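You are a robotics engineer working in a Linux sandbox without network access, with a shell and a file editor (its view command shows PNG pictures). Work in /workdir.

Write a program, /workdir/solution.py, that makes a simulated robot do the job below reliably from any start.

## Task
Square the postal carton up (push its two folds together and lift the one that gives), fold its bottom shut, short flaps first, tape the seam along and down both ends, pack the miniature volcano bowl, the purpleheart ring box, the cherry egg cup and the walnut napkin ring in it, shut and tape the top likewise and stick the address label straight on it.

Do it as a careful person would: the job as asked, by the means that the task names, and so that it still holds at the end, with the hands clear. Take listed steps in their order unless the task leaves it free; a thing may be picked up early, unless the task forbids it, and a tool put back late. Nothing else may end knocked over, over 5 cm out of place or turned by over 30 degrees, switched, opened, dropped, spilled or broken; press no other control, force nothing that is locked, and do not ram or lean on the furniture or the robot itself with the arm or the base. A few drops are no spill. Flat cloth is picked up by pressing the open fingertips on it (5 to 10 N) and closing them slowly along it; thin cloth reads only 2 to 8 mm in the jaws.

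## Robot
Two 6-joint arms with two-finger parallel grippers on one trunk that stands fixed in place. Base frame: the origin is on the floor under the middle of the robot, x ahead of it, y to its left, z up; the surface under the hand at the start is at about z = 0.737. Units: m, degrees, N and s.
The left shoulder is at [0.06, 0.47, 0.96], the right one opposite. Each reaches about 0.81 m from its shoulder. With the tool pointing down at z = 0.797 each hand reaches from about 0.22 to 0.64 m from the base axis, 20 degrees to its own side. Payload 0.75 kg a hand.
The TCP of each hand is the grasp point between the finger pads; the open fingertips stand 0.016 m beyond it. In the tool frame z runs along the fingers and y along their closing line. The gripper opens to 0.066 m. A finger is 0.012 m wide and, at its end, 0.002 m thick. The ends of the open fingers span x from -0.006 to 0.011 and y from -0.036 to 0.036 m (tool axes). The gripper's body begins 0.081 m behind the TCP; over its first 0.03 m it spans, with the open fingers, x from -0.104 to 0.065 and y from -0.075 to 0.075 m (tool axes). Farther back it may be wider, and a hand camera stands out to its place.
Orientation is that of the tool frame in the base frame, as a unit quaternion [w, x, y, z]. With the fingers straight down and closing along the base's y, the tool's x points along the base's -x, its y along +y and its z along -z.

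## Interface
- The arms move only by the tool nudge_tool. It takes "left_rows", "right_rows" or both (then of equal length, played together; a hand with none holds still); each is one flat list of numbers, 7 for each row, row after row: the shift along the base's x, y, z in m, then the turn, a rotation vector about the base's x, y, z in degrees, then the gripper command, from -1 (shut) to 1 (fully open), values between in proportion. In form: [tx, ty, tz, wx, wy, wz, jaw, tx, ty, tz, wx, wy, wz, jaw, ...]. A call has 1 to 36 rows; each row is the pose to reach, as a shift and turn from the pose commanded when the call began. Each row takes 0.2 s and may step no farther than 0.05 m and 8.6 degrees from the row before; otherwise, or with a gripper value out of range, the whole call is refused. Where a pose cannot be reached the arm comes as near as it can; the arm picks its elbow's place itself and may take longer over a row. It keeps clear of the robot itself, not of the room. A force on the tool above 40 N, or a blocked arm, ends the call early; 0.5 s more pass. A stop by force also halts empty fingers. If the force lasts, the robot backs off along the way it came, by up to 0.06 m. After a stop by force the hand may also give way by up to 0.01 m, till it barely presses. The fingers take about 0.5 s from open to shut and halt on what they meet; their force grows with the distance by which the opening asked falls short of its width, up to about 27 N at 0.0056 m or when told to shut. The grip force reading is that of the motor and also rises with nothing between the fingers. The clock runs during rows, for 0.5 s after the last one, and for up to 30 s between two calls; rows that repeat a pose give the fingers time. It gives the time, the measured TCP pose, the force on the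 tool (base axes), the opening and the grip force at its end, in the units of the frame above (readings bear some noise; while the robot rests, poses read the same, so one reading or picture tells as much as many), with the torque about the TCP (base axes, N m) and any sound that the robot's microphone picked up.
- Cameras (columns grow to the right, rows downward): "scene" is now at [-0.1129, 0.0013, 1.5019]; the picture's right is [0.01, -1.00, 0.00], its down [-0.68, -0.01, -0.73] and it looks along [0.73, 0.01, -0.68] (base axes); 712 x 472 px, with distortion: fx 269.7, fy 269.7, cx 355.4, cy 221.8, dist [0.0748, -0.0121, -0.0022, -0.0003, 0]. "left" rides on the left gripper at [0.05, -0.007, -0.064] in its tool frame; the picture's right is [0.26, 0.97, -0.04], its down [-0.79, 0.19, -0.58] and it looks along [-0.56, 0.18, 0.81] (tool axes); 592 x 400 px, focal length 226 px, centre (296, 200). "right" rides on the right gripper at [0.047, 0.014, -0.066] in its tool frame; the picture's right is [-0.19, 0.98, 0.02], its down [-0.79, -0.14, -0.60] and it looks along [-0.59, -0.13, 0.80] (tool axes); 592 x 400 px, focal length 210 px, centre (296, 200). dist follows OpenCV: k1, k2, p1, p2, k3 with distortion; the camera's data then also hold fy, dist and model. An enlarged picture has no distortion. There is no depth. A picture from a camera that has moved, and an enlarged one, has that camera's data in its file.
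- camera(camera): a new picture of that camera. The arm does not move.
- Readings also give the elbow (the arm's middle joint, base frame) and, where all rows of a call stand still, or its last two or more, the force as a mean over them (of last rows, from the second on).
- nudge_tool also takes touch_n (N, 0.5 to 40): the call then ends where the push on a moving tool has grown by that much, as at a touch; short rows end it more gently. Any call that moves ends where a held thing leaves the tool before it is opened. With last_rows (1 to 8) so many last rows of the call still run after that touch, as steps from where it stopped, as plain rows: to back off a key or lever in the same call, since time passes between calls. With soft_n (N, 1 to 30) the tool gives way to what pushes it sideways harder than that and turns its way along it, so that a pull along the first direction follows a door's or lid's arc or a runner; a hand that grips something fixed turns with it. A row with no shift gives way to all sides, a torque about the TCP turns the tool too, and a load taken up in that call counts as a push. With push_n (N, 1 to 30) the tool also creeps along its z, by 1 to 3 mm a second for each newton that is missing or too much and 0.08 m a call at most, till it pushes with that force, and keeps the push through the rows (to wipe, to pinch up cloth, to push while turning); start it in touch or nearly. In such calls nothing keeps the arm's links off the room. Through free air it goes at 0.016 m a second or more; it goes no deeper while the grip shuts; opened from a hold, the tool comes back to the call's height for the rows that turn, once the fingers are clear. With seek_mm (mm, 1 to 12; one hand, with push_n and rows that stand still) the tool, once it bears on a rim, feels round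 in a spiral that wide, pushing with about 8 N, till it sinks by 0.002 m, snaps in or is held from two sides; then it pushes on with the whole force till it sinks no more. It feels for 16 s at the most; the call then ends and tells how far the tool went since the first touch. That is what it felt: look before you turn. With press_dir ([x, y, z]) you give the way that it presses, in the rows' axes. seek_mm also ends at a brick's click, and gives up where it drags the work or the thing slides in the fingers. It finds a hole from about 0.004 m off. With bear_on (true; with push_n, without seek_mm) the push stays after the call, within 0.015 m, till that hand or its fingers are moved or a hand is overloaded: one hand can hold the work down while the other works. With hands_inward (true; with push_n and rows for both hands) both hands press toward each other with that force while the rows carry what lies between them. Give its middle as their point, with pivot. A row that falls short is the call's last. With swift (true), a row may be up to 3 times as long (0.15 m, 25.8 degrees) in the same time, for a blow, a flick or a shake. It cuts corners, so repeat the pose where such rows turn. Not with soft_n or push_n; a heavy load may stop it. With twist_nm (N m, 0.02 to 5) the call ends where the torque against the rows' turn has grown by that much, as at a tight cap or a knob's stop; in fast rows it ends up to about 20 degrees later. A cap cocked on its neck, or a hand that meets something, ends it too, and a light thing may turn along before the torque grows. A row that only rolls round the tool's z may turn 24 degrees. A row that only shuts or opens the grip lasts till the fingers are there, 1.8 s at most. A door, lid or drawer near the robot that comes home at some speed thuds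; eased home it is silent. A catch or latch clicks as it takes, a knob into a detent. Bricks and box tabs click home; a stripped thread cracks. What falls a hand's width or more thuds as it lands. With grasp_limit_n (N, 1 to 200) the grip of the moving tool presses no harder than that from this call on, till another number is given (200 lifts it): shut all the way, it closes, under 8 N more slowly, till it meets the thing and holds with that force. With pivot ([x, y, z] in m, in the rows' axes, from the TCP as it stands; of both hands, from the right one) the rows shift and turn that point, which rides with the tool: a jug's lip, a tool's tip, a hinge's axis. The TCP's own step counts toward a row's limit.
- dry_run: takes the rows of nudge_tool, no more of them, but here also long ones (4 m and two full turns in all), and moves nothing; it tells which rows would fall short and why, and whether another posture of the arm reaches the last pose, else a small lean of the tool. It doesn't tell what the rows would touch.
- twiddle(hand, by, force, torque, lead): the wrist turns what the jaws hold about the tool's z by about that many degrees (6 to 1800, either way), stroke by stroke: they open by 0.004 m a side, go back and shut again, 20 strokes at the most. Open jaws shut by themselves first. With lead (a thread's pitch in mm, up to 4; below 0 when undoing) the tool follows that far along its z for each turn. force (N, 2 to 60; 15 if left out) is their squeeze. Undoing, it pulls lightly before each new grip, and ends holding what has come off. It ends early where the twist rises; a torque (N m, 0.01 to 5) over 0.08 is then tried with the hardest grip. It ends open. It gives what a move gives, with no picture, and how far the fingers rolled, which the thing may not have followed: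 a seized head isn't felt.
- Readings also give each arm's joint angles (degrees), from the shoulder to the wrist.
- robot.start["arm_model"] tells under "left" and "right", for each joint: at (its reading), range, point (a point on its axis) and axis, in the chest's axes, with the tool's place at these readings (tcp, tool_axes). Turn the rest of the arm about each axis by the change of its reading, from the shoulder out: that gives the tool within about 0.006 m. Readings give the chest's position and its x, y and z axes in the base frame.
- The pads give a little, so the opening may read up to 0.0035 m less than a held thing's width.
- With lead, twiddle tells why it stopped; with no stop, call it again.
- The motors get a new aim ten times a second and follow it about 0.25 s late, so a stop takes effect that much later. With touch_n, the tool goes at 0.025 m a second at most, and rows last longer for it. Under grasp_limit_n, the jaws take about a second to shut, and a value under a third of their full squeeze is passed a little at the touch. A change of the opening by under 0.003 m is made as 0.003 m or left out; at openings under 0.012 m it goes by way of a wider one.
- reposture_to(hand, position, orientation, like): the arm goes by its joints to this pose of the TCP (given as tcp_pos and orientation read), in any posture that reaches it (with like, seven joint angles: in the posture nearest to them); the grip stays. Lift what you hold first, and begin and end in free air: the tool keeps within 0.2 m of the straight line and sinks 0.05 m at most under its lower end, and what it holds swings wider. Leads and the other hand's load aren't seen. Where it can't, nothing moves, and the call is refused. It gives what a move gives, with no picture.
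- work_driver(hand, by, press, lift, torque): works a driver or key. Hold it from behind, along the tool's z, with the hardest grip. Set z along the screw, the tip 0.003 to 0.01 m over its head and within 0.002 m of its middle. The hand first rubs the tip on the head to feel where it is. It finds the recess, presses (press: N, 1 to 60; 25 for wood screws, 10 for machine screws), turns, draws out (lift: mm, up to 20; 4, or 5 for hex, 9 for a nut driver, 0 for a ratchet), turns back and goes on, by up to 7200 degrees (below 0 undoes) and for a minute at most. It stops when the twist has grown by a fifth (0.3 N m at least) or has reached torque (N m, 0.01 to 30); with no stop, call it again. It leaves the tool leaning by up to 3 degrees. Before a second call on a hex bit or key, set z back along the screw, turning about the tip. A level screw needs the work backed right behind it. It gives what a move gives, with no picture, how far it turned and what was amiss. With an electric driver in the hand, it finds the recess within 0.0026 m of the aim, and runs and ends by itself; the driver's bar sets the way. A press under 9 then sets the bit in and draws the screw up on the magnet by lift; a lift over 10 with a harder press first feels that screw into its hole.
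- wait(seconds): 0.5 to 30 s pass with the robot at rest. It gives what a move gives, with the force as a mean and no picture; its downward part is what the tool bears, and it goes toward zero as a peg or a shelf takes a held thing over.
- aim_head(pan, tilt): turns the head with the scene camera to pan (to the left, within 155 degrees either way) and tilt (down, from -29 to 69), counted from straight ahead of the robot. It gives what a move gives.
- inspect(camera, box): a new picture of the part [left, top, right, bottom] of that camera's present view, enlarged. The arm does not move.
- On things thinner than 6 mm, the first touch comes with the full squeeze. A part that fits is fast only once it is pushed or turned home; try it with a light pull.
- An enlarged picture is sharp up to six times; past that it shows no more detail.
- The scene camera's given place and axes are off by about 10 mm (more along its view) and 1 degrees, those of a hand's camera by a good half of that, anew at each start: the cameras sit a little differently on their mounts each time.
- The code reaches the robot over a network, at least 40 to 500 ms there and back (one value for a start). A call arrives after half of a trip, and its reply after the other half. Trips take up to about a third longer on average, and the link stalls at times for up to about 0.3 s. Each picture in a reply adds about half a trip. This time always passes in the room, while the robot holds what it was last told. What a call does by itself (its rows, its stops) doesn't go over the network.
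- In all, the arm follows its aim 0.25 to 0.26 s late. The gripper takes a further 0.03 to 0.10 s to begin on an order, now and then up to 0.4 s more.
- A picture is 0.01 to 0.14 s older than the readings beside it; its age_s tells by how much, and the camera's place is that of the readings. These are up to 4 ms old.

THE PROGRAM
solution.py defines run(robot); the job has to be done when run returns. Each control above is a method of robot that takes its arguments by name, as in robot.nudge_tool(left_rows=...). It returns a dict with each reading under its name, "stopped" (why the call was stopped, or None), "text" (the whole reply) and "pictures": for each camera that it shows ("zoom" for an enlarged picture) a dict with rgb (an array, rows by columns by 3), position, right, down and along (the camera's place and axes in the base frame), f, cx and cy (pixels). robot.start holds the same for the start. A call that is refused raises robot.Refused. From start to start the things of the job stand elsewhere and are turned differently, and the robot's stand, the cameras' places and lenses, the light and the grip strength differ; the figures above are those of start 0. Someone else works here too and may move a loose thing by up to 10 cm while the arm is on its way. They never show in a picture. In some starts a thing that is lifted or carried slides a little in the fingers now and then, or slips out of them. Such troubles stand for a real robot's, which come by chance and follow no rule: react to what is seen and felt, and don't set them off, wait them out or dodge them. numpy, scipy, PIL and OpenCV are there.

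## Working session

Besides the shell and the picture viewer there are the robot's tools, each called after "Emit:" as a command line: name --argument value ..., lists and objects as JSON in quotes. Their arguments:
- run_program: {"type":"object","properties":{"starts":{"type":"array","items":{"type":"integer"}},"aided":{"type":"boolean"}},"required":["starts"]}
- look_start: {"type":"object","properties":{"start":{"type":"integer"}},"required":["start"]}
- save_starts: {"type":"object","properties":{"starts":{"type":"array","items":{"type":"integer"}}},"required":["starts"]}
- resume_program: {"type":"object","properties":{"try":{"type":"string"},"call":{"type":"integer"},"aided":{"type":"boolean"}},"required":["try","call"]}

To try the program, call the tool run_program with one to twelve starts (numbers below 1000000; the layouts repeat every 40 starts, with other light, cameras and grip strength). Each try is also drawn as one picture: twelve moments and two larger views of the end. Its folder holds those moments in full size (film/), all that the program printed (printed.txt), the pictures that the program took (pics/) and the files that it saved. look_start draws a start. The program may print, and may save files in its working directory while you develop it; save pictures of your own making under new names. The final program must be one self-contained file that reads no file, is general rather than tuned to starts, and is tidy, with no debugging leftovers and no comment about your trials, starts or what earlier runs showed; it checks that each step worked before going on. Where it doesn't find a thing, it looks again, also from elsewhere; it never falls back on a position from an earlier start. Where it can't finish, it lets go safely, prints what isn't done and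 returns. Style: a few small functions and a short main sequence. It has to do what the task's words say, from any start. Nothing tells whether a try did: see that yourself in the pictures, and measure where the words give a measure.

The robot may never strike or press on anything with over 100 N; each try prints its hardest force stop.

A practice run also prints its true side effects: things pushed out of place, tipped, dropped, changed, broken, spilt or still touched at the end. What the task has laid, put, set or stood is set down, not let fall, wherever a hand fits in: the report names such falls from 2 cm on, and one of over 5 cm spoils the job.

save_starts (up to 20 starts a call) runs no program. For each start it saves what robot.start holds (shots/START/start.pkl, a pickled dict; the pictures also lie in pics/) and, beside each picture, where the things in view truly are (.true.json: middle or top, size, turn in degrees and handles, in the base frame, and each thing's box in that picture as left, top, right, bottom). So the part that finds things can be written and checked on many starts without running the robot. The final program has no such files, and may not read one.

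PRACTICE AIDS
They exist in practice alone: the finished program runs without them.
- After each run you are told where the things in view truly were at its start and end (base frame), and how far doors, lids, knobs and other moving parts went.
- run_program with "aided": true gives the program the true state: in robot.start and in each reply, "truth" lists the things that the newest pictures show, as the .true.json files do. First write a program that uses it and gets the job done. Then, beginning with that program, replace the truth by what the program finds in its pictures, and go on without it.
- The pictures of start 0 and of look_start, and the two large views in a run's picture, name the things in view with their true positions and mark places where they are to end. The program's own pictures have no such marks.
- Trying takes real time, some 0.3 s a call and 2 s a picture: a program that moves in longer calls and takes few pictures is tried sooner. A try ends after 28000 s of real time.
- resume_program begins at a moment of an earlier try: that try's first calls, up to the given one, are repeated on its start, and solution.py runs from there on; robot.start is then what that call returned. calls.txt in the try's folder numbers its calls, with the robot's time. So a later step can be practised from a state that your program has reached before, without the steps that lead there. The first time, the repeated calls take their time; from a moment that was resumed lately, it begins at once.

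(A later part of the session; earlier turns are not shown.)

```bash
cd /workdir/dev && wc -l core.py plan.py steps.py steps2.py steps3.py true.py dev0.py e4.py e6.py e7.py tools.py && cat core.py plan.py
```

```text
  235 core.py
   69 plan.py
  231 steps.py
  228 steps2.py
   91 steps3.py
   68 true.py
   95 dev0.py
   16 e4.py
    7 e6.py
   32 e7.py
   29 tools.py
 1101 total
import re
from collections import namedtuple
from itertools import product, takewhile

import cv2
import numpy as np
from numpy.linalg import norm
from scipy.spatial.transform import Rotation as Rot

X, Y, Z = np.eye(3)
SIDE = {"left": 1.0, "right": -1.0}


class Failed(Exception):
    """A step of the job could not be done."""


def unit(v):
    v = np.asarray(v, float)
    return v / norm(v)


def turn(axis, degrees):
    return Rot.from_rotvec(unit(axis) * np.radians(degrees)).as_matrix()


def rotvec(R):
    return np.degrees(Rot.from_matrix(R).as_rotvec())


def tool_axes(along, camera_side):
    """Tool orientation with the fingers along one vector and the camera toward the other."""
    z = unit(along)
    x = unit(camera_side - z * (z @ camera_side))
    return np.column_stack([x, np.cross(z, x), z])


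DOWN = tool_axes(-Z, -X)
UPPER, FORE, HAND, KINK = 0.306, 0.300, 0.200, 11.3


def joints(side, p, R):
    """Joint angles that put the TCP at this pose, or None if it is out of reach."""
    w = p - HAND * R[:, 2] - np.array([0.06, 0.47 * SIDE[side], 0.96])
    r, d = np.hypot(w[0], w[1]), norm(w)
    if d > UPPER + FORE - 1e-3:
        return None
    yaw = np.degrees(np.arctan2(w[1], w[0]))
    bend = np.degrees(np.arccos((d * d - UPPER ** 2 - FORE ** 2) / (2 * UPPER * FORE)))
    lean = np.degrees(np.arctan2(r, w[2]) - np.arccos((d * d + UPPER ** 2 - FORE ** 2) / (2 * UPPER * d)))
    F = turn(Z, yaw) @ turn(Y, lean + bend - 90)
    M = F.T @ R @ np.array([[0, 0, -1], [0, 1, 0], [1, 0, 0.]])
    a, b, c = Rot.from_matrix(M).as_euler("XYX", degrees=True)
    s = -SIDE[side]
    return np.array([s * yaw, lean - KINK, 0, bend + KINK, s * a, b, s * c])


def tool_pose(side, q):
    """Pose of the TCP at these joint angles."""
    s = -SIDE[side]
    upper = turn(Z, s * q[0]) @ turn(Y, q[1] + KINK)
    fore = upper @ turn(Y, q[3] - KINK - 90)
    R = fore @ Rot.from_euler("XYX", [s * q[4], q[5], s * q[6]], degrees=True).as_matrix() @ np.array([[0, 0, 1], [0, 1, 0], [-1, 0, 0.]])
    return np.array([0.06, 0.47 * SIDE[side], 0.96]) + UPPER * upper[:, 2] + FORE * fore[:, 0] + HAND * R[:, 2], R


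LOW = np.array([-175, -104, -999, 2, -175, -105, -175.])
HIGH = np.array([175, 70, 999, 178, 175, 126, 175.])
STIFFNESS = np.array([72, 210, 1, 210, 65, 100, 7.])
SAG = np.array([0, 2.2, 0, 2.0, 4.0, 2.0, 0])
FRICTION = np.array([0.25, 0.03, 0, 0.38, 0.2, 0.1, 0.35])
LOAD_FRICTION = np.array([0, 1.15, 0, 0.3, 0.5, 0.3, 0])
OPEN, SHUT, NO_PUSH = 1.0, -1.0, np.zeros(3)
Pose = namedtuple("Pose", "p R jaw push", defaults=(None, None, None, NO_PUSH))
Tool = namedtuple("Tool", "tip centre weight")
FINGERS = Tool(0.016 * Z, 0 * Z, 0.0)


def tip_at(point, R, jaw=None, push=NO_PUSH):
    """The pose that puts the fingertips at a point, pushing with a force."""
    return Pose(point - 0.016 * R[:, 2], R, jaw, push)


def margin(q):
    """Degrees left to the nearest joint limit."""
    return -99.0 if q is None else float(min((q - LOW).min(), (HIGH - q).min()))


def blend(R0, R1, t):
    return Rot.from_rotvec(np.radians(rotvec(R1 @ R0.T)) * t).as_matrix() @ R0


def strides(a, b, step, swing):
    """How many rows it takes from one pose to another."""
    return max(1, int(np.ceil(max(norm(b.p - a.p) / step, norm(rotvec(b.R @ a.R.T)) / swing, norm(b.push - a.push) / 3))))


def between(a, b, count):
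    return [Pose(a.p + (b.p - a.p) * t, blend(a.R, b.R, t), b.jaw, a.push + (b.push - a.push) * t)
            for t in np.arange(1, count + 1) / count]


class Arm:
    """One arm: its readings, the pose wanted of it, and the pose commanded to get there."""
    tool = FINGERS

    def __init__(self, side, reading):
        self.side, self.trim = side, np.zeros((2, 7))
        self.read(reading)
        self.rest(OPEN)

    def read(self, reply):
        s = self.side
        if s + "_tcp_pos" in reply:
            self.p = np.array(reply[s + "_tcp_pos"], float)
            self.R = Rot.from_quat(np.roll(reply[s + "_orientation"], -1)).as_matrix()
            self.tip = self.p + 0.016 * self.R[:, 2]
            self.force = np.array(reply[s + "_contact_force"], float)
            self.gap = reply[s + "_finger_gap"]
            self.q = np.array(reply[s + "_joint angles"], float)

    def command(self, pose):
        """The pose to command next so that the soft, sticky joints come to rest at the wanted one."""
        q = joints(self.side, pose.p, pose.R)
        if q is None:
            return pose
        moved = [tool_pose(self.side, q + 0.01 * e) for e in np.eye(7)]
        tip, mass, load = (np.degrees([p - pose.p + (R - pose.R) @ point for p, R in moved]) / 0.01
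                           for point in (self.tool.tip, -0.11 * Z, self.tool.centre))
        strain = np.degrees((tip @ pose.push + load[:, 2] * self.tool.weight) / STIFFNESS)
        self.way, self.last = np.clip(self.way + (q + 0.2 * strain - self.last) / 0.15, -1, 1), q + 0.2 * strain
        q = q + strain + SAG * mass[:, 2] + (FRICTION + LOAD_FRICTION * np.abs(mass[:, 2])) * self.way
        return Pose(*tool_pose(self.side, np.clip(q + (self.trim * self.shares()).sum(0), LOW + 0.3, HIGH - 0.3)), pose.jaw)

    def arc(self, q, jaw, count):
        """The poses on the way to these joint angles, raised where the fingertips would dip."""
        poses = [Pose(*tool_pose(self.side, a), jaw) for a in np.linspace(self.q, q, count + 1)]
        lowest = np.array([p[2] + 0.016 * R[2, 2] - 0.033 * abs(R[2, 1]) for p, R, _, _ in poses])
        lifts = np.maximum(0, np.linspace(lowest[0], lowest[-1], count + 1) - lowest)
        return [next((shifted(pose, share * lift * Z) for share in (1, 0.75, 0.5, 0.25)
                      if margin(joints(self.side, pose.p + share * lift * Z, pose.R)) > 2), pose)
                for pose, lift in zip(poses[1:], lifts[1:])]

    def shares(self):
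        return np.array([1 + self.way, 1 - self.way]) / 2

    def rest(self, jaw):
        """Aim at the pose that the arm is in."""
        self.goal, self.way, self.last = Pose(self.p, self.R, jaw), np.zeros(7), joints(self.side, self.p, self.R)
        self.last = self.q if self.last is None else self.last
        self.sent = self.command(self.goal)

    def learn(self):
        """After a move in free air, what is missing corrects later moves, mostly those the same way."""
        wanted, got = (joints(self.side, a.p, a.R) for a in (self.goal, self))
        if wanted is not None and got is not None and abs(got[5]) > 12:
            self.trim = np.clip(self.trim + np.clip(wanted - got, -1, 1) * (0.25 + 0.5 * self.shares()), -2.5, 2.5)


class Rig:
    """The robot with its two arms."""

    def __init__(self, robot):
        self.robot = robot
        self.left, self.right = Arm("left", robot.start), Arm("right", robot.start)

    def call(self, name, **arguments):
        reply = getattr(self.robot, name)(**arguments)
        self.left.read(reply)
        self.right.read(reply)
        return reply

    def move(self, left=None, right=None, step=0.03, swing=7.0, hold=0, free=False, **options):
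        """Straight lines through poses, both hands in step."""
        plan = {arm: w if isinstance(w, list) else [w] for arm, w in ((self.left, left), (self.right, right)) if w}
        rows = {arm: [arm.goal] for arm in plan}
        for i in range(max(map(len, plan.values()))):
            aim = {arm: Pose(*(old if new is None else new for new, old in zip(w[min(i, len(w) - 1)], rows[arm][-1])))
                   for arm, w in plan.items()}
            count = max(strides(rows[arm][-1], aim[arm], step, swing) for arm in plan)
            for arm in plan:
                rows[arm] += between(rows[arm][-1], aim[arm], count)
        self.play({arm: r[1:] + r[-1:] * hold for arm, r in rows.items()}, free, options)

    def swing(self, left=None, right=None, step=0.04):
        """Through free air joint by joint."""
        ends, count = {}, 1
        for arm, pose in ((self.left, left), (self.right, right)):
            if pose:
                q = joints(arm.side, pose.p, pose.R)
                if margin(q) < 0:
                    raise Failed(f"a place is out of the {arm.side} arm's reach")
                ends[arm] = q, arm.goal.jaw if pose.jaw is None else pose.jaw
                path = [Pose(*tool_pose(arm.side, a)) for a in np.linspace(arm.q, q, 9)]
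                count = max(count, *(strides(a, b, step / 8, 7.5 / 8) for a, b in zip(path, path[1:])))
        self.play({arm: arm.arc(q, jaw, count) for arm, (q, jaw) in ends.items()}, True, {})

    def play(self, poses, free, options):
        rows = {arm: [(arm.goal, arm.sent)] for arm in poses}
        commands = {arm: [arm.command(pose) for pose in poses[arm]] for arm in poses}
        for i in range(len(next(iter(poses.values())))):
            count = max(strides(rows[arm][-1][1], commands[arm][i], 0.049, 8.4) for arm in poses)
            for arm in poses:
                rows[arm] += [(poses[arm][i], c) for c in between(rows[arm][-1][1], commands[arm][i], count)]
        rows = {arm: r[1:] for arm, r in rows.items()}
        while all(rows.values()):
            count = min(len(list(takewhile(lambda row: norm(rotvec(row[1].R @ arm.sent.R.T)) < 140, r[:36])))
                        for arm, r in rows.items())
            reply = self.call("nudge_tool", **options, **{
                arm.side + "_rows": [float(v) for _, c in r[:count] for v in (*(c.p - arm.sent.p), *rotvec(c.R @ arm.sent.R.T), c.jaw)]
                for arm, r in rows.items()})
            slip = re.search(r"stopped in row (\d+).*left the tool", reply["text"])
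            count = min(count, int(slip[1])) if slip else count
            for arm, r in rows.items():
                arm.goal, arm.sent = r[count - 1]
                rows[arm] = r[count:]
            if reply["stopped"] or "out of reach" in reply["text"]:
                for arm in rows:
                    self.stay(arm)
                if not slip or any(arm.goal.jaw == SHUT and arm.gap < 0.001 for arm in rows):
                    raise Failed("a thing slipped from the hand" if slip else "a move was cut short")
                return self.play({arm: [pose for pose, _ in r] for arm, r in rows.items()}, False, options)
        for arm in rows if free else ():
            arm.learn()

    def stay(self, arm):
        """After a move that was cut short, aim at the pose that the arm has got to."""
        arm.rest(arm.goal.jaw)
        c = arm.sent
        try:
            self.call("reposture_to", hand=arm.side, position=c.p.tolist(), like=arm.q.tolist(),
                      orientation=np.roll(Rot.from_matrix(c.R).as_quat(), 1).tolist())
        except self.robot.Refused as e:
            print('  !! refused', e)
            arm.sent = arm.goal


Solid = namedtuple("Solid", "centre along half round top")
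PLATFORM = Solid(np.zeros(3), X, (0.165, 0.7), 0.0, 0.835)
FINGER = np.array([(x * s, y, z, r) for s in (1, -1) for x, y, z, r in (
    (4, 1, 14, 2), (7, 4, 0, 4.5), (9, 7, -15, 7.5), (11, 12, -35, 12), (13, 12, -58, 13))]) / 1000
BODY = np.array([(0, y, z, 18) for y in range(-60, 61, 30) for z in (-89, -118)] + [
    (0, 0, -150, 35), (0, 0, -195, 38), (-42, 0, -125, 18), (-88, 0, -120, 26), (52, 0, -78, 12)]) / 1000


def heading(degrees):
    return turn(Z, degrees) @ X


def axes(along):
    """Level axes: along, to its left, and up."""
    return np.column_stack([along, np.cross(Z, along), Z])


def balls(pose):
    """The hand as a set of balls: their centres and radii."""
    finger = FINGER + [0, (pose.jaw + 1) * 0.0165, 0, 0]
    both = np.vstack([finger, finger * [1, -1, 1, 1], BODY])
    return pose.p + both[:, :3] @ pose.R.T, both[:, 3]


def distance(points, solid):
    """How far points are from an upright block with rounded corners."""
    d = np.abs((points - solid.centre) @ axes(solid.along))[..., :2] - solid.half
    side = norm(np.maximum(d, 0), axis=-1) + np.minimum(d.max(-1), 0) - solid.round
    over = points[..., 2] - solid.top
    return np.hypot(np.maximum(side, 0), np.maximum(over, 0)) + np.minimum(np.maximum(side, over), 0)


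def clearance(pose, solids):
    centres, radii = balls(pose)
    return min((distance(centres, solid) - radii).min() for solid in [PLATFORM, *solids])


def ease(arm, poses, solids=()):
    """Above 0 if the arm reaches these poses and touches nothing; 1 with room to spare."""
    worst = 1.0
    for pose in poses:
        q = joints(arm.side, pose.p, pose.R)
        if margin(q) < 0:
            return -9.0
        worst = min(worst, margin(q) / 10, (q[5] - 15) / 12, (165 - abs(q[4])) / 15, clearance(pose, solids) / 0.015)
    return worst


def shifted(pose, by):
    return pose._replace(p=pose.p + by)


def moved(pose, R, about, to):
    """A pose that rides on a thing which turns about a point and takes that point to another."""
    return pose._replace(p=to + R @ (pose.p - about), R=R @ pose.R, push=R @ pose.push)


def finger_at(point, R, side, push=NO_PUSH, gap=0.066):
    """The pose that puts the tip of one open finger, that toward a side, at a point."""
    return tip_at(point - gap / 2 * R[:, 1] * np.sign(R[:, 1] @ side), R, gap / 0.033 - 1, push)


def gap(a, b):
    """The level gap from the outline of one block to another block."""
    edge = np.linspace(-1, 1, 13)
    outline = np.array([(*p, 0) for t in edge for s in (-1, 1) for p in ((t, s), (s, t))]) * [*a.half, 0]
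    return distance(a.centre + outline @ axes(a.along).T, b._replace(top=9)).min() - a.round
```

```bash
cd /workdir/dev && cat steps.py
```

```text
LONG, SHORT, WALL, FLAP, BOARD = 0.21, 0.15, 0.101, 0.075, 0.004
BENCH, SEAM = np.array([0.40, -0.125, 0]), -18
Carton = namedtuple("Carton", "centre axes angle")


def both(g, pairs, **options):
    g.move(*map(list, zip(*pairs)), **options)


def bearing(v):
    return np.degrees(np.arctan2(v[1], v[0]))


def slope(u, degrees):
    """The direction that rises from a level one by so many degrees."""
    return np.cos(np.radians(degrees)) * u + np.sin(np.radians(degrees)) * Z


def grips(item, leans=range(-45, 46, 15)):
    """Poses in which the open fingers stand on either side of an item, each with its lean."""
    yaws = range(0, 360, 15) if item.half[0] == 0 else (-15, 0, 15, 165, 180, 195)
    point = item.centre + max(0.007, (item.top - item.centre[2]) * 0.35) * Z
    return [(tip_at(point, turn(Z, bearing(item.along) + yaw) @ turn(Y, lean) @ DOWN, OPEN), abs(lean))
            for yaw in yaws for lean in leans]


def above(pose, height=0.08):
    return shifted(pose, height * Z)._replace(push=NO_PUSH)


def pick(g, arm, grip, height=0.08):
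    g.swing(**{arm.side: above(grip, height)})
    g.move(**{arm.side: above(grip, 0.04)}, free=True)
    g.move(**{arm.side: [grip, grip._replace(jaw=SHUT)]}, step=0.012, hold=3, grasp_limit_n=15)
    held = arm.gap > 0.025
    g.move(**{arm.side: above(grip, height)._replace(jaw=SHUT if held else OPEN)}, step=0.018)
    return held and arm.gap > 0.025


def put(g, arm, pose):
    g.move(**{arm.side: above(pose, 0.025)._replace(jaw=SHUT)}, step=0.02, free=True)
    g.move(**{arm.side: [pose._replace(jaw=SHUT), pose]}, step=0.008, hold=3, grasp_limit_n=200)
    g.move(**{arm.side: above(pose)}, step=0.015)


def set_aside(g, item, spots, solids):
    """With the left hand, take an item to the nearest good one of these spots on the table."""
    def score(pose):
        return min(ease(g.left, [pose, above(pose)], solids), 0.7)
    grip, _ = max(grips(item), key=lambda c: score(c[0]) - c[1] / 150)
    place = max((moved(grip, turn(Z, yaw), item.centre, spot) for spot in spots for yaw in range(-90, 91, 30)),
                key=lambda pose: score(pose) - norm(pose.p - grip.p) - norm(pose.R - grip.R) / 30)
    print('aside', item.centre, place.p, score(grip), score(place))
    if pick(g, g.left, grip):
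        g.swing(above(place)._replace(jaw=SHUT))
        put(g, g.left, place)


def lying(fold, yaw, angle=2):
    """The carton lying on its front wall, with its left fold at a point of the table."""
    u = heading(yaw)
    return Carton(fold + (LONG * u + SHORT * slope(u, angle)) / 2 + BOARD * Z, axes(u), angle)


def end_wall(carton):
    """From the front wall to the back wall along an end wall."""
    return carton.axes @ slope(X, carton.angle) * SHORT


def diagonal(carton):
    """From the left fold to the right one."""
    return LONG * carton.axes[:, 0] + end_wall(carton)


def footprint(flat):
    return Solid(flat.centre, flat.axes[:, 0], ((LONG + SHORT) / 2, WALL / 2 + FLAP), 0.0, flat.centre[2] + 0.007)


def slide_way(flat, to, count=6):
    """The flat carton on its way to another place; it shifts early and turns late."""
    return [Carton(flat.centre + t * (2 - t) * (to.centre - flat.centre), blend(flat.axes, to.axes, t * t), flat.angle)
            for t in np.linspace(0, 1, count)]


def on_top(flat, left, force=0.0, up=0.0):
    """Fingertips on top of the flat carton, toward its two folds."""
    top, u = flat.centre + (0.007 + up) * Z, flat.axes[:, 0]
    return (tip_at(top - 0.14 * u, tool_axes(left, -Z), -0.4, -force * Z),
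            tip_at(top + 0.06 * u, tool_axes(-Z, heading(-150)), -0.4, -force * Z))


def feel_down(g, arm):
    """Lower a hand bit by bit until it bears on something; gives how far it went."""
    before, start = arm.force[2], arm.goal.p[2]
    while arm.force[2] < max(before, 0) + 5 and arm.goal.p[2] > start - 0.02:
        g.move(**{arm.side: shifted(arm.goal, -0.0025 * Z)})
    return start - arm.goal.p[2]


def slide(g, flat, to):
    """Press on the flat carton with both hands and slide it to another place."""
    way = slide_way(flat, to, 9)
    left = max((slope(heading(yaw), -pitch) for pitch in (75, 60, 45) for yaw in (-100, -85, -30, -15)),
               key=lambda left: ease(g.left, [on_top(t, left)[0] for t in way]))
    g.swing(*on_top(flat, left, up=0.08))
    both(g, [on_top(flat, left, up=0.02)], free=True)
    both(g, [on_top(t, left, 5, -0.003) for t in way], step=0.008)
    both(g, [on_top(to, left), on_top(to, left, up=0.08)])


def on_folds(carton, angle, force=0.0, out=0.0, up=(0, 0), tilt=11):
    """The corner of one left finger in the left fold, the flanks of the right fingers on the right fold.

    That finger stands on the table, so its tilt sets its corner to the crease's height. From square on,
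    the right hand bears down so that the table alone holds the carton."""
    u, v, _ = carton.axes.T
    left = carton.centre - diagonal(carton) / 2 - BOARD * Z
    right = left + LONG * u + SHORT * slope(u, angle)
    t = np.interp(angle, (15, 70), (0, 1))
    R = turn(Z, 55 * max(0, 1 - 1.7 * t)) @ turn(v, (tilt - 44) * t * t - tilt) @ turn(u, -32 * (1 - t * t)) @ tool_axes(-Z, -u)
    return (finger_at(left - (0.008 + out) * u + (0.002 + 0.003 * t + up[0]) * Z, R, v, force * (0.5 - 0.4 * t) * u),
            tip_at(right + (0.008 + 0.012 * t + out) * u + (up[1] - 0.004 - 0.004 * t) * Z, turn(v, -26 * t) @ tool_axes(-Z, u), 0.3,
                   -force * slope(u, np.interp(angle, (0, 80, 92, 110), (0, 32, 72, 85)))))


def strength(point):
    """How hard the right arm can push sideways at a point before it counts as blocked."""
    return min(27, 0.052 * STIFFNESS[0] / norm(point[:2] - (0.06, -0.47)) ** 2)


def square_up(g, carton, tilt, over):
    """Push the folds together and lift the right one, which gives, so far over that the walls spring back to square."""
    def go(*steps):
        both(g, [on_folds(carton, max(angle, carton.angle), force, out, up, tilt) for angle, force, out in steps], step=0.008, swing=5)

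    def go_right(*steps):
        g.move(right=[on_folds(carton, angle, force, 0, up)[1] for angle, force in steps], step=0.006)
    g.swing(*on_folds(carton, carton.angle, 0, 0.008, (0.08, 0.08), tilt))
    both(g, [on_folds(carton, carton.angle, 0, 0.008, (z, z), tilt) for z in (0.02, 0.008)], free=True)
    up = 0.008 - feel_down(g, g.left), 0
    if carton.angle < 4:
        feel_down(g, g.right)
        up = up[0], g.right.p[2] + 0.003 - on_folds(carton, carton.angle)[1].p[2]
    go((0, 0, 0.008), (0, 8, 0))
    span = norm(g.left.tip - g.right.tip)
    for force in (13, 18, 21, 23, 25, 27) if carton.angle < 4 else (14,):
        go((8, force, 0))
        if norm(g.right.sent.p - g.right.p) > 0.053 or norm(g.right.force) > 23:
            break
    print('up', up, 'most', force, 'span', span); tell(g, ('left wall',))
    go((12, force - 2, 0), (17, 18, 0), (24, 13, 0), (40, 7, 0))
    print('span', norm(g.left.tip - g.right.tip)); tell(g, ('left wall',))
    if norm(g.left.tip - g.right.tip) > span + 0.012:
        go((20, 6, 0), (0, 4, 0), (0, 0, 0.005))
        raise Failed("the carton did not open")
    go((55, 5, 0), (70, 4, 0), (80, 4, 0), (92, 10, 0))
    errs(g); look(g)
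    g.move([above(shifted(g.left.goal, -0.01 * carton.axes[:, 0]), 0.06), above(shifted(g.left.goal, -0.15 * carton.axes[:, 0]), 0.16)])
    errs(g); look(g)
    go_right(*((angle, 9) for angle in np.linspace(100, over, 5)))
    g.call("wait", seconds=10); errs(g); look(g)
    go_right((125, 5), (110, 3), (100, 0))
    g.move(right=above(shifted(g.right.goal, 0.04 * carton.axes[:, 0])), step=0.015)


def squaring_place(g, flat, fixed, items):
    """The place for squaring that the hands reach well and that asks for the least moving about."""
    def score(to):
        hands = [on_folds(to, 2, out=0.008), on_folds(to, 45), on_folds(to, 90), (on_folds(to, 90)[0], on_folds(to, 142)[1])]
        room = min(ease(arm, poses, fixed) for arm, poses in zip((g.left, g.right), zip(*hands)))
        if room < 0:
            return room - 9
        gaps = [min(gap(footprint(t), solid) for solid in [PLATFORM, *fixed]) for t in slide_way(flat, to)]
        return (min(room, 0.6) + 50 * min(0, min(gaps) - min(gaps[0], 0.015), *(leaning_room(to, solid) for solid in fixed))
                + strength(hands[0][1].p) / 20 - 0.15 * sum(hinders(item, flat, to) for item in items) - 0.1 * (to is not flat)
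                - norm(to.centre - flat.centre) - norm(to.axes - flat.axes) / 5)
    return max([flat] + [Carton(np.array([x, y, flat.centre[2]]), axes(heading(yaw)), flat.angle)
                         for x in np.arange(0.36, 0.45, 0.02) for y in np.arange(-0.26, -0.05, 0.02)
                         for yaw in (bearing(flat.axes[:, 0]), -90, -75, -60)], key=score)


def leaning_room(flat, solid):
    """How far a block is from the left wall when that leans out past square."""
    reach = min(0.125, 1.35 * (solid.top - flat.centre[2] + 0.012))
    return gap(solid, footprint(flat._replace(centre=flat.centre - reach * flat.axes[:, 0]))) - 0.008


def hinders(item, flat, to):
    """Whether an item stands in the way of sliding the carton to a place and squaring it there."""
    return (min(clearance(on_folds(to, angle, out=0.015)[0], [item]) for angle in (2, 45, 90)) < 0.008 or leaning_room(to, item) < 0
            or to is not flat and min(gap(item, footprint(t)) for t in slide_way(flat, to)[1:]) < 0.008)


def bench_place(table, fixed):
    """Where the carton stands for folding, taping and packing."""
    places = [Solid(BENCH + [x, y, table], heading(SEAM), (LONG / 2 + BOARD, SHORT / 2 + BOARD), 0.0, table + WALL + FLAP)
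              for x in (0, -0.01, -0.02) for y in np.arange(-0.04, 0.05, 0.01)]
    return max(places, key=lambda place: 2 * min(0.035, *(gap(place, solid) for solid in fixed)) - norm((place.centre - BENCH)[:2]))


def on_end(foot, yaw, angle=90):
    """The carton standing on its top flaps."""
    return Carton(foot + (FLAP + WALL / 2) * Z, axes(heading(yaw)) @ turn(X, -90), angle)


def stand(g, carton, to):
    """Take the open carton by a long bottom flap and stand it at another place."""
    u, v, w = carton.axes.T
    hinge = carton.centre + (end_wall(carton) + BOARD * w) / 2 - (WALL / 2 + BOARD) * v

    def way(bend, yaw):
        grip = tip_at(hinge - 0.038 * v, turn(w, yaw) @ tool_axes(v, u), SHUT)
        bent, edge = moved(grip, turn(u, -bend), hinge, hinge), hinge - FLAP * v
        around = moved(grip, turn(u, -bend), edge, edge + min(bend, 25) * 0.0006 * w)._replace(jaw=OPEN)
        return [shifted(around, -0.06 * around.R[:, 2]), around, bent, moved(grip, to.axes @ carton.axes.T, carton.centre, to.centre)]
    bend, yaw = max(product(range(0, 41, 5), (-20, 0, 20, 40)), key=lambda c: min(ease(g.right, way(*c)), 0.8) - c[0] / 200 - c[1] / 1000)
    near, around, bent, last = way(bend, yaw)
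    print('stand', bend, yaw, ease(g.right, way(bend, yaw)))
    g.swing(right=above(near, 0.05))
    g.move(right=near, free=True)
    g.move(right=around, step=0.015)
    errs(g); look(g)
    g.move(right=bent, step=0.015, hold=1)
    errs(g); look(g)
    hanging = moved(last, turn(Z, bearing(u) - bearing(to.axes[:, 0])), last.p, [*(bent.p + last.p)[:2] / 2, last.p[2] + 0.07])
    g.move(right=[above(bent, 0.04), hanging, above(last, 0.07), above(last, 0.015)], step=0.02, free=True)
    errs(g); look(g)
    g.move(right=[last, last._replace(jaw=0)], step=0.008, hold=2)
    g.move(right=above(g.right.goal))
```

```bash
cd /workdir/dev && cat steps2.py steps3.py
```

```text
def on_flap(hinge, inward, angle, radius, force):
    """A point on the outside of a flap that is folded in by an angle, and the push that folds it on."""
    along, push = slope(inward, 90 - angle), slope(inward, -angle)
    return hinge + radius * along - BOARD * push, force * push


def on_short_flaps(rim, seam, angle, radius, force=0.0, gap=0.066):
    """One finger of each hand on a short flap; the other comes down outside the end wall."""
    poses = []
    for s in (1, -1):
        side = s * np.cross(Z, seam)
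        point, push = on_flap(rim - s * LONG / 2 * seam - 0.012 * side, s * seam, angle, radius, force)
        poses.append(finger_at(point, tool_axes(slope(-side, -64), side), s * seam, push, gap))
    return poses


def fold_short_flaps(g, rim, seam):
    """Fold both short flaps in so far that they spring back to level."""
    def go(*steps, **options):
        both(g, [on_short_flaps(rim, seam, *step) for step in steps], **options)
    g.swing(*on_short_flaps(rim, seam, -15, 0.1))
    go((-25, 0.06), free=True)
    go((0, 0.055, 1), (20, 0.052, 4), (45, 0.05, 5), (70, 0.046, 5), (95, 0.042, 5), step=0.007); errs(g); look(g, ('flap', 'postal'))
    go((125, 0.042, 5), (138, 0.044, 5, 0.052), (146, 0.045, 3, 0.036), (156, 0.046, 0, 0.024), step=0.007, hold=3)
    g.call("wait", seconds=7); errs(g); look(g, ('flap', 'postal')); print(g.left.gap, g.right.gap)
    go((125, 0.044, 0), (90, 0.044), (15, 0.075), step=0.015)
    both(g, [[shifted(arm.goal, SIDE[arm.side] * out * np.cross(Z, seam) + 0.035 * Z) for arm in (g.left, g.right)] for out in (0.04, 0.16)])


def on_long_flaps(rim, seam, angle, radius, force=0.0):
    """Both open fingers of each hand on a long flap."""
    poses = []
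    for inward in (np.cross(seam, Z), np.cross(Z, seam)):
        point, push = on_flap(rim - SHORT / 2 * inward + BOARD * Z - 0.025 * seam, inward, angle, radius, force)
        poses.append(tip_at(point, tool_axes(slope(inward, -32), -Z), OPEN, push))
    return poses


def fold_long_flaps(g, rim, seam):
    """Fold both long flaps in, which also turns the box to suit the hands."""
    def go(seam, *steps, **options):
        both(g, [on_long_flaps(rim, seam, *step) for step in steps], **options)
    g.swing(*on_long_flaps(rim, seam, -45, 0.13))
    go(seam, (-45, 0.065), free=True)
    go(seam, (-25, 0.06), (-5, 0.06), step=0.007)
    go(heading(SEAM), (0, 0.058, 3), (20, 0.058, 6), (45, 0.058, 6), (70, 0.056, 6), (90, 0.052, 7), step=0.007)
    g.call("wait", seconds=6); errs(g); look(g, ('flap', 'postal'))
    go(heading(SEAM), (70, 0.056), (20, 0.07), (-45, 0.13), step=0.015)


def on_lid(lid, seam, along, across, force=0.0):
    """Both left fingers on the shut flaps, so far toward the robot and to the right."""
    right = np.cross(seam, Z)
    return tip_at(lid - along * seam + across * right + 0.004 * Z, tool_axes(slope(right, -30), -Z), 0.6, -force * Z)


def hold_flaps(g, lid, seam):
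    """Lay the left fingers across both long flaps, at the near end of the seam."""
    g.swing(above(on_lid(lid, seam, 0.065, 0.03), 0.085))
    g.move(above(on_lid(lid, seam, 0.065, 0.03), 0.06), free=True)
    g.move([above(on_lid(lid, seam, 0.065, 0.03, 3), 0.035), on_lid(lid, seam, 0.065, 0.014, 8), on_lid(lid, seam, 0.065, 0.014, 12)], step=0.008)


def hold_box(g, lid, seam):
    """Move the left fingers to the left flap, clear of the tape."""
    g.move([above(g.left.goal, 0.02), above(on_lid(lid, seam, 0.015, -0.056), 0.02)], step=0.015, free=True)
    g.move([on_lid(lid, seam, 0.015, -0.056), on_lid(lid, seam, 0.015, -0.056, 12)], step=0.008)


Frame = namedtuple("Frame", "p R")
ROLLER, NOSE, GRIP = np.array([[0.141, -0.05, 0.029], [0.153, -0.05, 0], [-0.05, -0.017, 0.023]])
GUN = Tool(np.array([0.144, 0.033, 0.137]), np.array([0.085, -0.02, 0.085]), 4.4)


def on_gun(gun, droop, slip=0.0):
    """The right hand on the handle of the tape gun, which has its nose on the table and droops by an angle."""
    nose = gun.p + gun.R @ NOSE
    point = nose + gun.R @ turn(Y, droop) @ (GRIP - slip * X - NOSE)
    return Pose(point, tool_axes(-Z, gun.R[:, 0]), SHUT)


def wrist_within(pose, sign):
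    """The pose with the wrist rolled one way round, and short of its stop."""
    q = joints("right", pose.p, pose.R)
    q[6] = sign * min(sign * q[6] % 360, 173)
    return pose._replace(R=tool_pose("right", q)[1])


def gun_way(gun, slip=0.0):
    first = on_gun(gun, 0)
    sign = np.sign(joints("right", first.p, first.R)[6])
    way = [wrist_within(on_gun(gun, droop, slip), sign) for droop in (0, 12, 24, 36, 48)]
    return way + [shifted(way[-1], 0.04 * Z), way[0]._replace(p=way[0].p + 0.3 * Z)]


CARRY = Pose(np.array([0.4, -0.45, 1.12]), DOWN, SHUT)


def take_gun(g, gun):
    way = gun_way(gun)
    g.swing(right=CARRY._replace(jaw=OPEN))
    g.swing(right=above(way[0], 0.15)._replace(jaw=OPEN))
    g.move(right=above(way[0], 0.045)._replace(jaw=0.6), free=True)
    g.move(right=[way[0]._replace(jaw=0.6), way[0]], step=0.012, hold=3, grasp_limit_n=10)
    print('gap', g.right.gap)
    g.right.tool = GUN
    g.move(right=way[1:6], step=0.015, hold=5)
    g.move(right=way[5:], step=0.02, grasp_limit_n=200)
    g.swing(right=CARRY)


def put_gun(g, gun):
    way = gun_way(gun, 0.012)[::-1]
    g.move(right=CARRY)
    g.swing(right=way[0])
    g.move(right=way[1:3], step=0.02)
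    g.right.tool = FINGERS
    g.move(right=way[3:], step=0.012, grasp_limit_n=10); errs(g); snap(g, gun.p, .2, ('gun',))
    g.move(right=way[-1]._replace(jaw=0.6), hold=2, grasp_limit_n=200)
    g.move(right=above(g.right.goal, 0.15))
    g.swing(right=CARRY._replace(jaw=OPEN))


class Taping:
    """Steers the roller of the held gun by sight. Places are (toward the robot, right, up) from the middle of the lid."""

    def __init__(self, g, held, lid, seam):
        self.g, self.held, self.lid, self.seam, self.fix = g, held, lid, seam, np.zeros(3)

    def pose(self, place, tilt, push=NO_PUSH):
        B = axes(-self.seam)
        R = B @ turn(Y, tilt) @ np.column_stack([-Z, -X, Y]) @ turn(Y, max(0, tilt - 10) / 12) @ self.held.R.T
        return Pose(self.lid + B @ (place + self.fix) - R @ (self.held.p + self.held.R @ ROLLER), R, SHUT, B @ push)

    def go(self, *steps, step=0.006):
        self.g.move(right=[self.pose(*s) for s in steps], step=step)

    def correct(self, place, normal=NO_PUSH, gain=1.0):
        """Look how far the roller is from a place, and allow for that from now on."""
        arm, B = self.g.right, axes(-self.seam)
        self.lid, self.seam, roller = see_roller(self.g, self.held, self.lid, self.seam)
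        lag = (arm.p - arm.goal.p + (arm.R - arm.goal.R) @ GUN.tip) @ B
        miss = (roller - self.lid) @ axes(-self.seam) - place
        self.fix += gain * (normal * ((lag + miss) @ normal) - miss)
        print('    miss', fmt(miss * 1000), 'lag', fmt(lag * 1000), 'fix', fmt(self.fix * 1000))
        return miss

    def set_on(self, place, tilt, normal, force):
        """Press the roller on the box at a place, with its middle on the seam."""
        for _ in range(3):
            self.go((place + 0.012 * normal, tilt), step=0.015)
            if norm(self.correct(place + 0.012 * normal)) < 0.004:
                break
        for _ in range(3):
            self.go((place + 0.008 * normal, tilt), (place, tilt), (place, tilt, -force * normal))
            if abs(self.correct(place, normal)[1]) < 0.004:
                break
            self.g.move(right=shifted(self.g.right.goal, axes(-self.seam) @ normal * 0.012)._replace(push=NO_PUSH))

    def roll(self, start, end, tilt, normal, force, stride):
        push = force * (0.3 * unit(end - start) - normal)
        for place in np.linspace(start, end, int(np.ceil(norm(end - start) / stride)) + 1)[1:]:
            self.g.move(right=[self.g.right.goal._replace(push=axes(-self.seam) @ push), self.pose(place, tilt, push)], step=0.005)
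            self.correct(place, normal, 0.7)


def tape(g, held, lid, seam):
    """Roll tape up the far end, along the seam and down the near end, and cut it there."""
    def at(along, height):
        return np.array([along, 0, height])
    t, end = Taping(g, held, lid, seam), LONG / 2 + BOARD + 0.012
    t.go((at(-0.14, 0.01) + 0.14 * Y, 6), (at(-0.145, -0.02), 6), step=0.02)
    t.set_on(at(-end, -0.06), 6, -X, 4.5)
    t.roll(at(-end, -0.06), at(-end, -0.006), 6, -X, 4.5, 0.02)
    t.go((at(-end - 0.01, 0), 6), (at(-end - 0.01, 0.024), 6))
    t.set_on(at(-0.1, 0.012), 6, Z, 9)
    t.roll(at(-0.1, 0.012), at(0, 0.012), 3, Z, 9, 0.026)
    hold_box(g, t.lid, t.seam); errs(g)
    t.correct(at(0, 0.012), Z)
    t.roll(at(0, 0.012), at(0.102, 0.012), 6, Z, 9, 0.035)
    t.go((at(0.102, 0.024), 15), (at(0.105, 0.026), 62), (at(end + 0.012, 0.024), 62), step=0.012)
    t.set_on(at(end, -0.01), 62, X, 6)
    t.roll(at(end, -0.01), at(end, -0.06), 62, X, 6, 0.02)
    for tilt in (44, 37, 30):
        t.go((at(end, -0.06), tilt, -3 * X)); t.correct(at(end, -0.06), X, 0.7)
    t.go((at(0.16, -0.05), 30), (at(0.16, 0.08), 30), step=0.015)


def on_walls(point, seam, roll, force=0.0, out=0.0, pitch=7):
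    """The open fingers of both hands on the long walls; they grip only when nearly square to them."""
    left = np.cross(Z, seam)
    return [tip_at(point + s * (SHORT / 2 + BOARD + out) * left, tool_axes(slope(-s * left, -pitch), slope(-seam, 18 - roll)), 0.6, -s * force * left)
            for s in (1, -1)]


def tip_over(g, foot, seam, half, ahead, to):
    """Squeeze the box, so far ahead of its middle, and tip it onto the face that is toward the robot."""
    point, height, way = foot + ahead * seam + 0.13 * Z, half + ahead, []
    for t in np.linspace(0, 1, 10):
        place = (1 - t) * (foot + ahead * seam) + t * to + (0.018 + slope(X, 90 * t) @ (0.13, 0, height)) * Z
        way.append(on_walls(place, unit((1 - t) * seam + t * heading(SEAM)), 90 * t, 8))
    g.swing(*on_walls(point + 0.06 * Z, seam, 0, 0, 0.06, 20))
    both(g, [on_walls(point, seam, 0, 0, 0.015)], free=True)
    both(g, [on_walls(point, seam, 0), on_walls(point, seam, 0, 8)], step=0.008)
    both(g, way + [on_walls(to + height * Z, heading(SEAM), 90, force) for force in (8, 0)], step=0.012, swing=5); errs(g); look(g)
    both(g, [on_walls(to + (height + up) * Z, heading(SEAM), 90, 0, out, pitch) for up, out, pitch in ((0.005, 0.015, 10), (0.1, 0.06, 20))])


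def in_long_flaps(rim, seam, angle, radius, force=0.0):
    """One finger of each hand on the inside of a long flap."""
    poses = []
    for inward, pitch in ((np.cross(seam, Z), 55), (np.cross(Z, seam), 75)):
        point, push = on_flap(rim - SHORT / 2 * inward + BOARD * Z, inward, angle, radius, 1)
        poses.append(finger_at(point + BOARD * push, tool_axes(slope(seam, -pitch), -seam), inward, -force * push))
    return poses


def spread(g, rim, seam):
    """Bend the long flaps outward to make room for the hand."""
    def go(*steps, **options):
        both(g, [in_long_flaps(rim, seam, *step) for step in steps], **options)
    g.swing(*in_long_flaps(rim, seam, 0, 0.12))
    go((10, 0.09), (20, 0.055), free=True)
    go((0, 0.052, 1), (-20, 0.052, 5), (-38, 0.052, 5), step=0.007)
    g.call("wait", seconds=5); errs(g); look(g, ('flap', 'postal'))
    go((-30, 0.055), (0, 0.08), (0, 0.12))


def open_box(foot, seam):
    """The upright box with its long flaps spread, as blocks."""
    return [Solid(foot, seam, (LONG / 2 + BOARD, SHORT / 2 + out), 0.0, foot[2] + WALL + FLAP + 2 * BOARD) for out in (0.03,)]


def box_walls(foot, seam):
    """The walls and the flaps of the upright box, as blocks."""
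    left, rim = np.cross(Z, seam), foot[2] + 2 * BOARD + WALL
    return [Solid(foot + s * (LONG + BOARD) / 2 * seam, seam, (0, SHORT / 2), BOARD / 2, rim + FLAP) for s in (1, -1)] + [
        Solid(foot + s * (SHORT + BOARD + 0.65 * r) / 2 * left, seam, (LONG / 2, 0), BOARD / 2, rim + r)
        for s in (1, -1) for r in np.linspace(0, FLAP, 4)]


def packing_grip(g, item, solids):
    """The right hand's best grip on an item, leaning as it must in the box, and how easy it is."""
    poses = [pose for pose, _ in grips(item, [-20])]
    eases = [min(ease(g.right, [pose, above(pose), above(pose, 0.205)], solids), 0.8) - abs(joints("right", pose.p, pose.R)[6]) / 1000
             if margin(joints("right", pose.p, pose.R)) > 0 else -9 for pose in poses]
    return poses[np.argmax(eases)], max(eases)


def shift_item(item, yaw, spot):
    return item._replace(centre=spot, along=turn(Z, yaw) @ item.along)


def pass_on(g, item, solids):
    """With the left hand, put an item where the right one can take it."""
    def score(pose):
        return min(ease(g.left, [pose, above(pose)], solids), 0.7)
    grip, _ = max(grips(item), key=lambda c: score(c[0]) - c[1] / 150)
    spots = [np.array([x, y, item.centre[2]]) for x in np.arange(0.30, 0.41, 0.02) for y in np.arange(0, 0.15, 0.02)]
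    spot = max(spots, key=lambda p: min(packing_grip(g, item._replace(centre=p, along=heading(65), half=(1e-3, 0)), solids)[1],
                                       *((distance(p, s._replace(top=9)) - 0.035) / 0.02 for s in solids)) - p[0])
    yaws = range(-90, 91, 30) if item.half[0] == 0 else 65 - bearing(item.along) + np.array([0, 180])
    place = max((moved(grip, turn(Z, yaw), item.centre, spot) for yaw in yaws), key=lambda pose: score(pose) - norm(pose.R - grip.R) / 30)
    print('pass', item.centre, spot, score(grip), score(place))
    if pick(g, g.left, grip):
        g.swing(above(place)._replace(jaw=SHUT))
        put(g, g.left, place)


def put_in(g, item, grip, foot, seam, along, row):
    """Lower an item into the box, so far along the seam, in its left (1) or right (-1) half."""
    spot, walls = foot + axes(seam) @ (along, 0.031 * row, 2 * BOARD + 0.002), box_walls(foot, seam)
    place = max((moved(grip, turn(Z, bearing(seam) + 90 * row + yaw) @ turn(Y, -20) @ DOWN @ grip.R.T, item.centre, spot) for yaw in range(-30, 31, 3)),
                key=lambda pose: min(margin(joints("right", pose.p, pose.R)) / 500, *(clearance(above(pose, z), walls) for z in (0, 0.03, 0.06))))
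    print('  in', clearance(place, walls), fmt(joints("right", place.p, place.R)))
    if not pick(g, g.right, grip, 0.205):
        return False
    jaw = min(1, (g.right.gap + 0.011) / 0.033 - 1)
    g.swing(right=above(place, 0.195)._replace(jaw=SHUT))
    g.move(right=above(place, 0.09)._replace(jaw=SHUT), step=0.02, free=True); look(g)
    g.move(right=[place._replace(jaw=SHUT), place._replace(jaw=jaw)], step=0.012, hold=3, grasp_limit_n=200); errs(g); look(g)
    g.move(right=above(g.right.goal, 0.195), step=0.02)
    return True


LABEL, FEEDER, NIP = (0.114, 0.076), 0.075, 0.014


def on_label(centre, along, pitch, jaw, back=0.0):
    """The left fingers, one over the other, at the near edge of the label."""
    return tip_at(centre - (LABEL[0] / 2 - NIP + back) * along, tool_axes(slope(along, -pitch), np.cross(along, Z)), jaw)


def take_label(g, centre, along):
    g.swing(above(on_label(centre, along, 18, -0.2, 0.05), 0.1))
    g.move([on_label(centre, along, 18, -0.2, 0.05), on_label(centre, along, 18, -0.2, 0.025)], step=0.02, free=True); note_label(g)
    g.move([on_label(centre, along, 18, -0.2), on_label(centre, along, 18, SHUT)], step=0.008, hold=3); note_label(g)
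    for k in (0.01, 0.03, 0.06, 0.1):
        g.move(above(on_label(centre, along, 18, SHUT, 0.3 * k), k), step=0.006); note_label(g)


def stick_label(g, lid, seam):
    centre = lid + 0.03 * np.cross(Z, seam)
    g.move([above(on_label(centre, seam, 18, SHUT), 0.1)], step=0.02, free=True); note_label(g)
    for z, pitch in ((0.04, 18), (0.02, 22), (0.006, 27)):
        g.move(above(on_label(centre, seam, pitch, SHUT), z), step=0.006); note_label(g)

    def dab(along, force, up=0.0):
        return tip_at(centre + along * seam + up * Z, tool_axes(-Z, -seam), 0.2, -force * Z)
    g.swing(right=dab(0.04, 0, 0.15))
    g.move(right=dab(0.04, 0, 0.02), free=True)
    g.move(right=[dab(0.04, 0), dab(0.04, 7)], step=0.006); note_label(g)
    g.move(g.left.goal._replace(jaw=-0.8), hold=2); note_label(g)
    g.move(above(on_label(centre, seam, 27, -0.8, 0.04), 0.008), step=0.004); note_label(g)
    g.move(above(on_label(centre + 0.12 * np.cross(Z, seam), seam, 27, -0.8, 0.06), 0.08))
    g.move(right=dab(-0.048, 6), step=0.006); note_label(g)
    g.move(right=dab(-0.048, 0, 0.15)); g.swing(right=CARRY); note_label(g)
```

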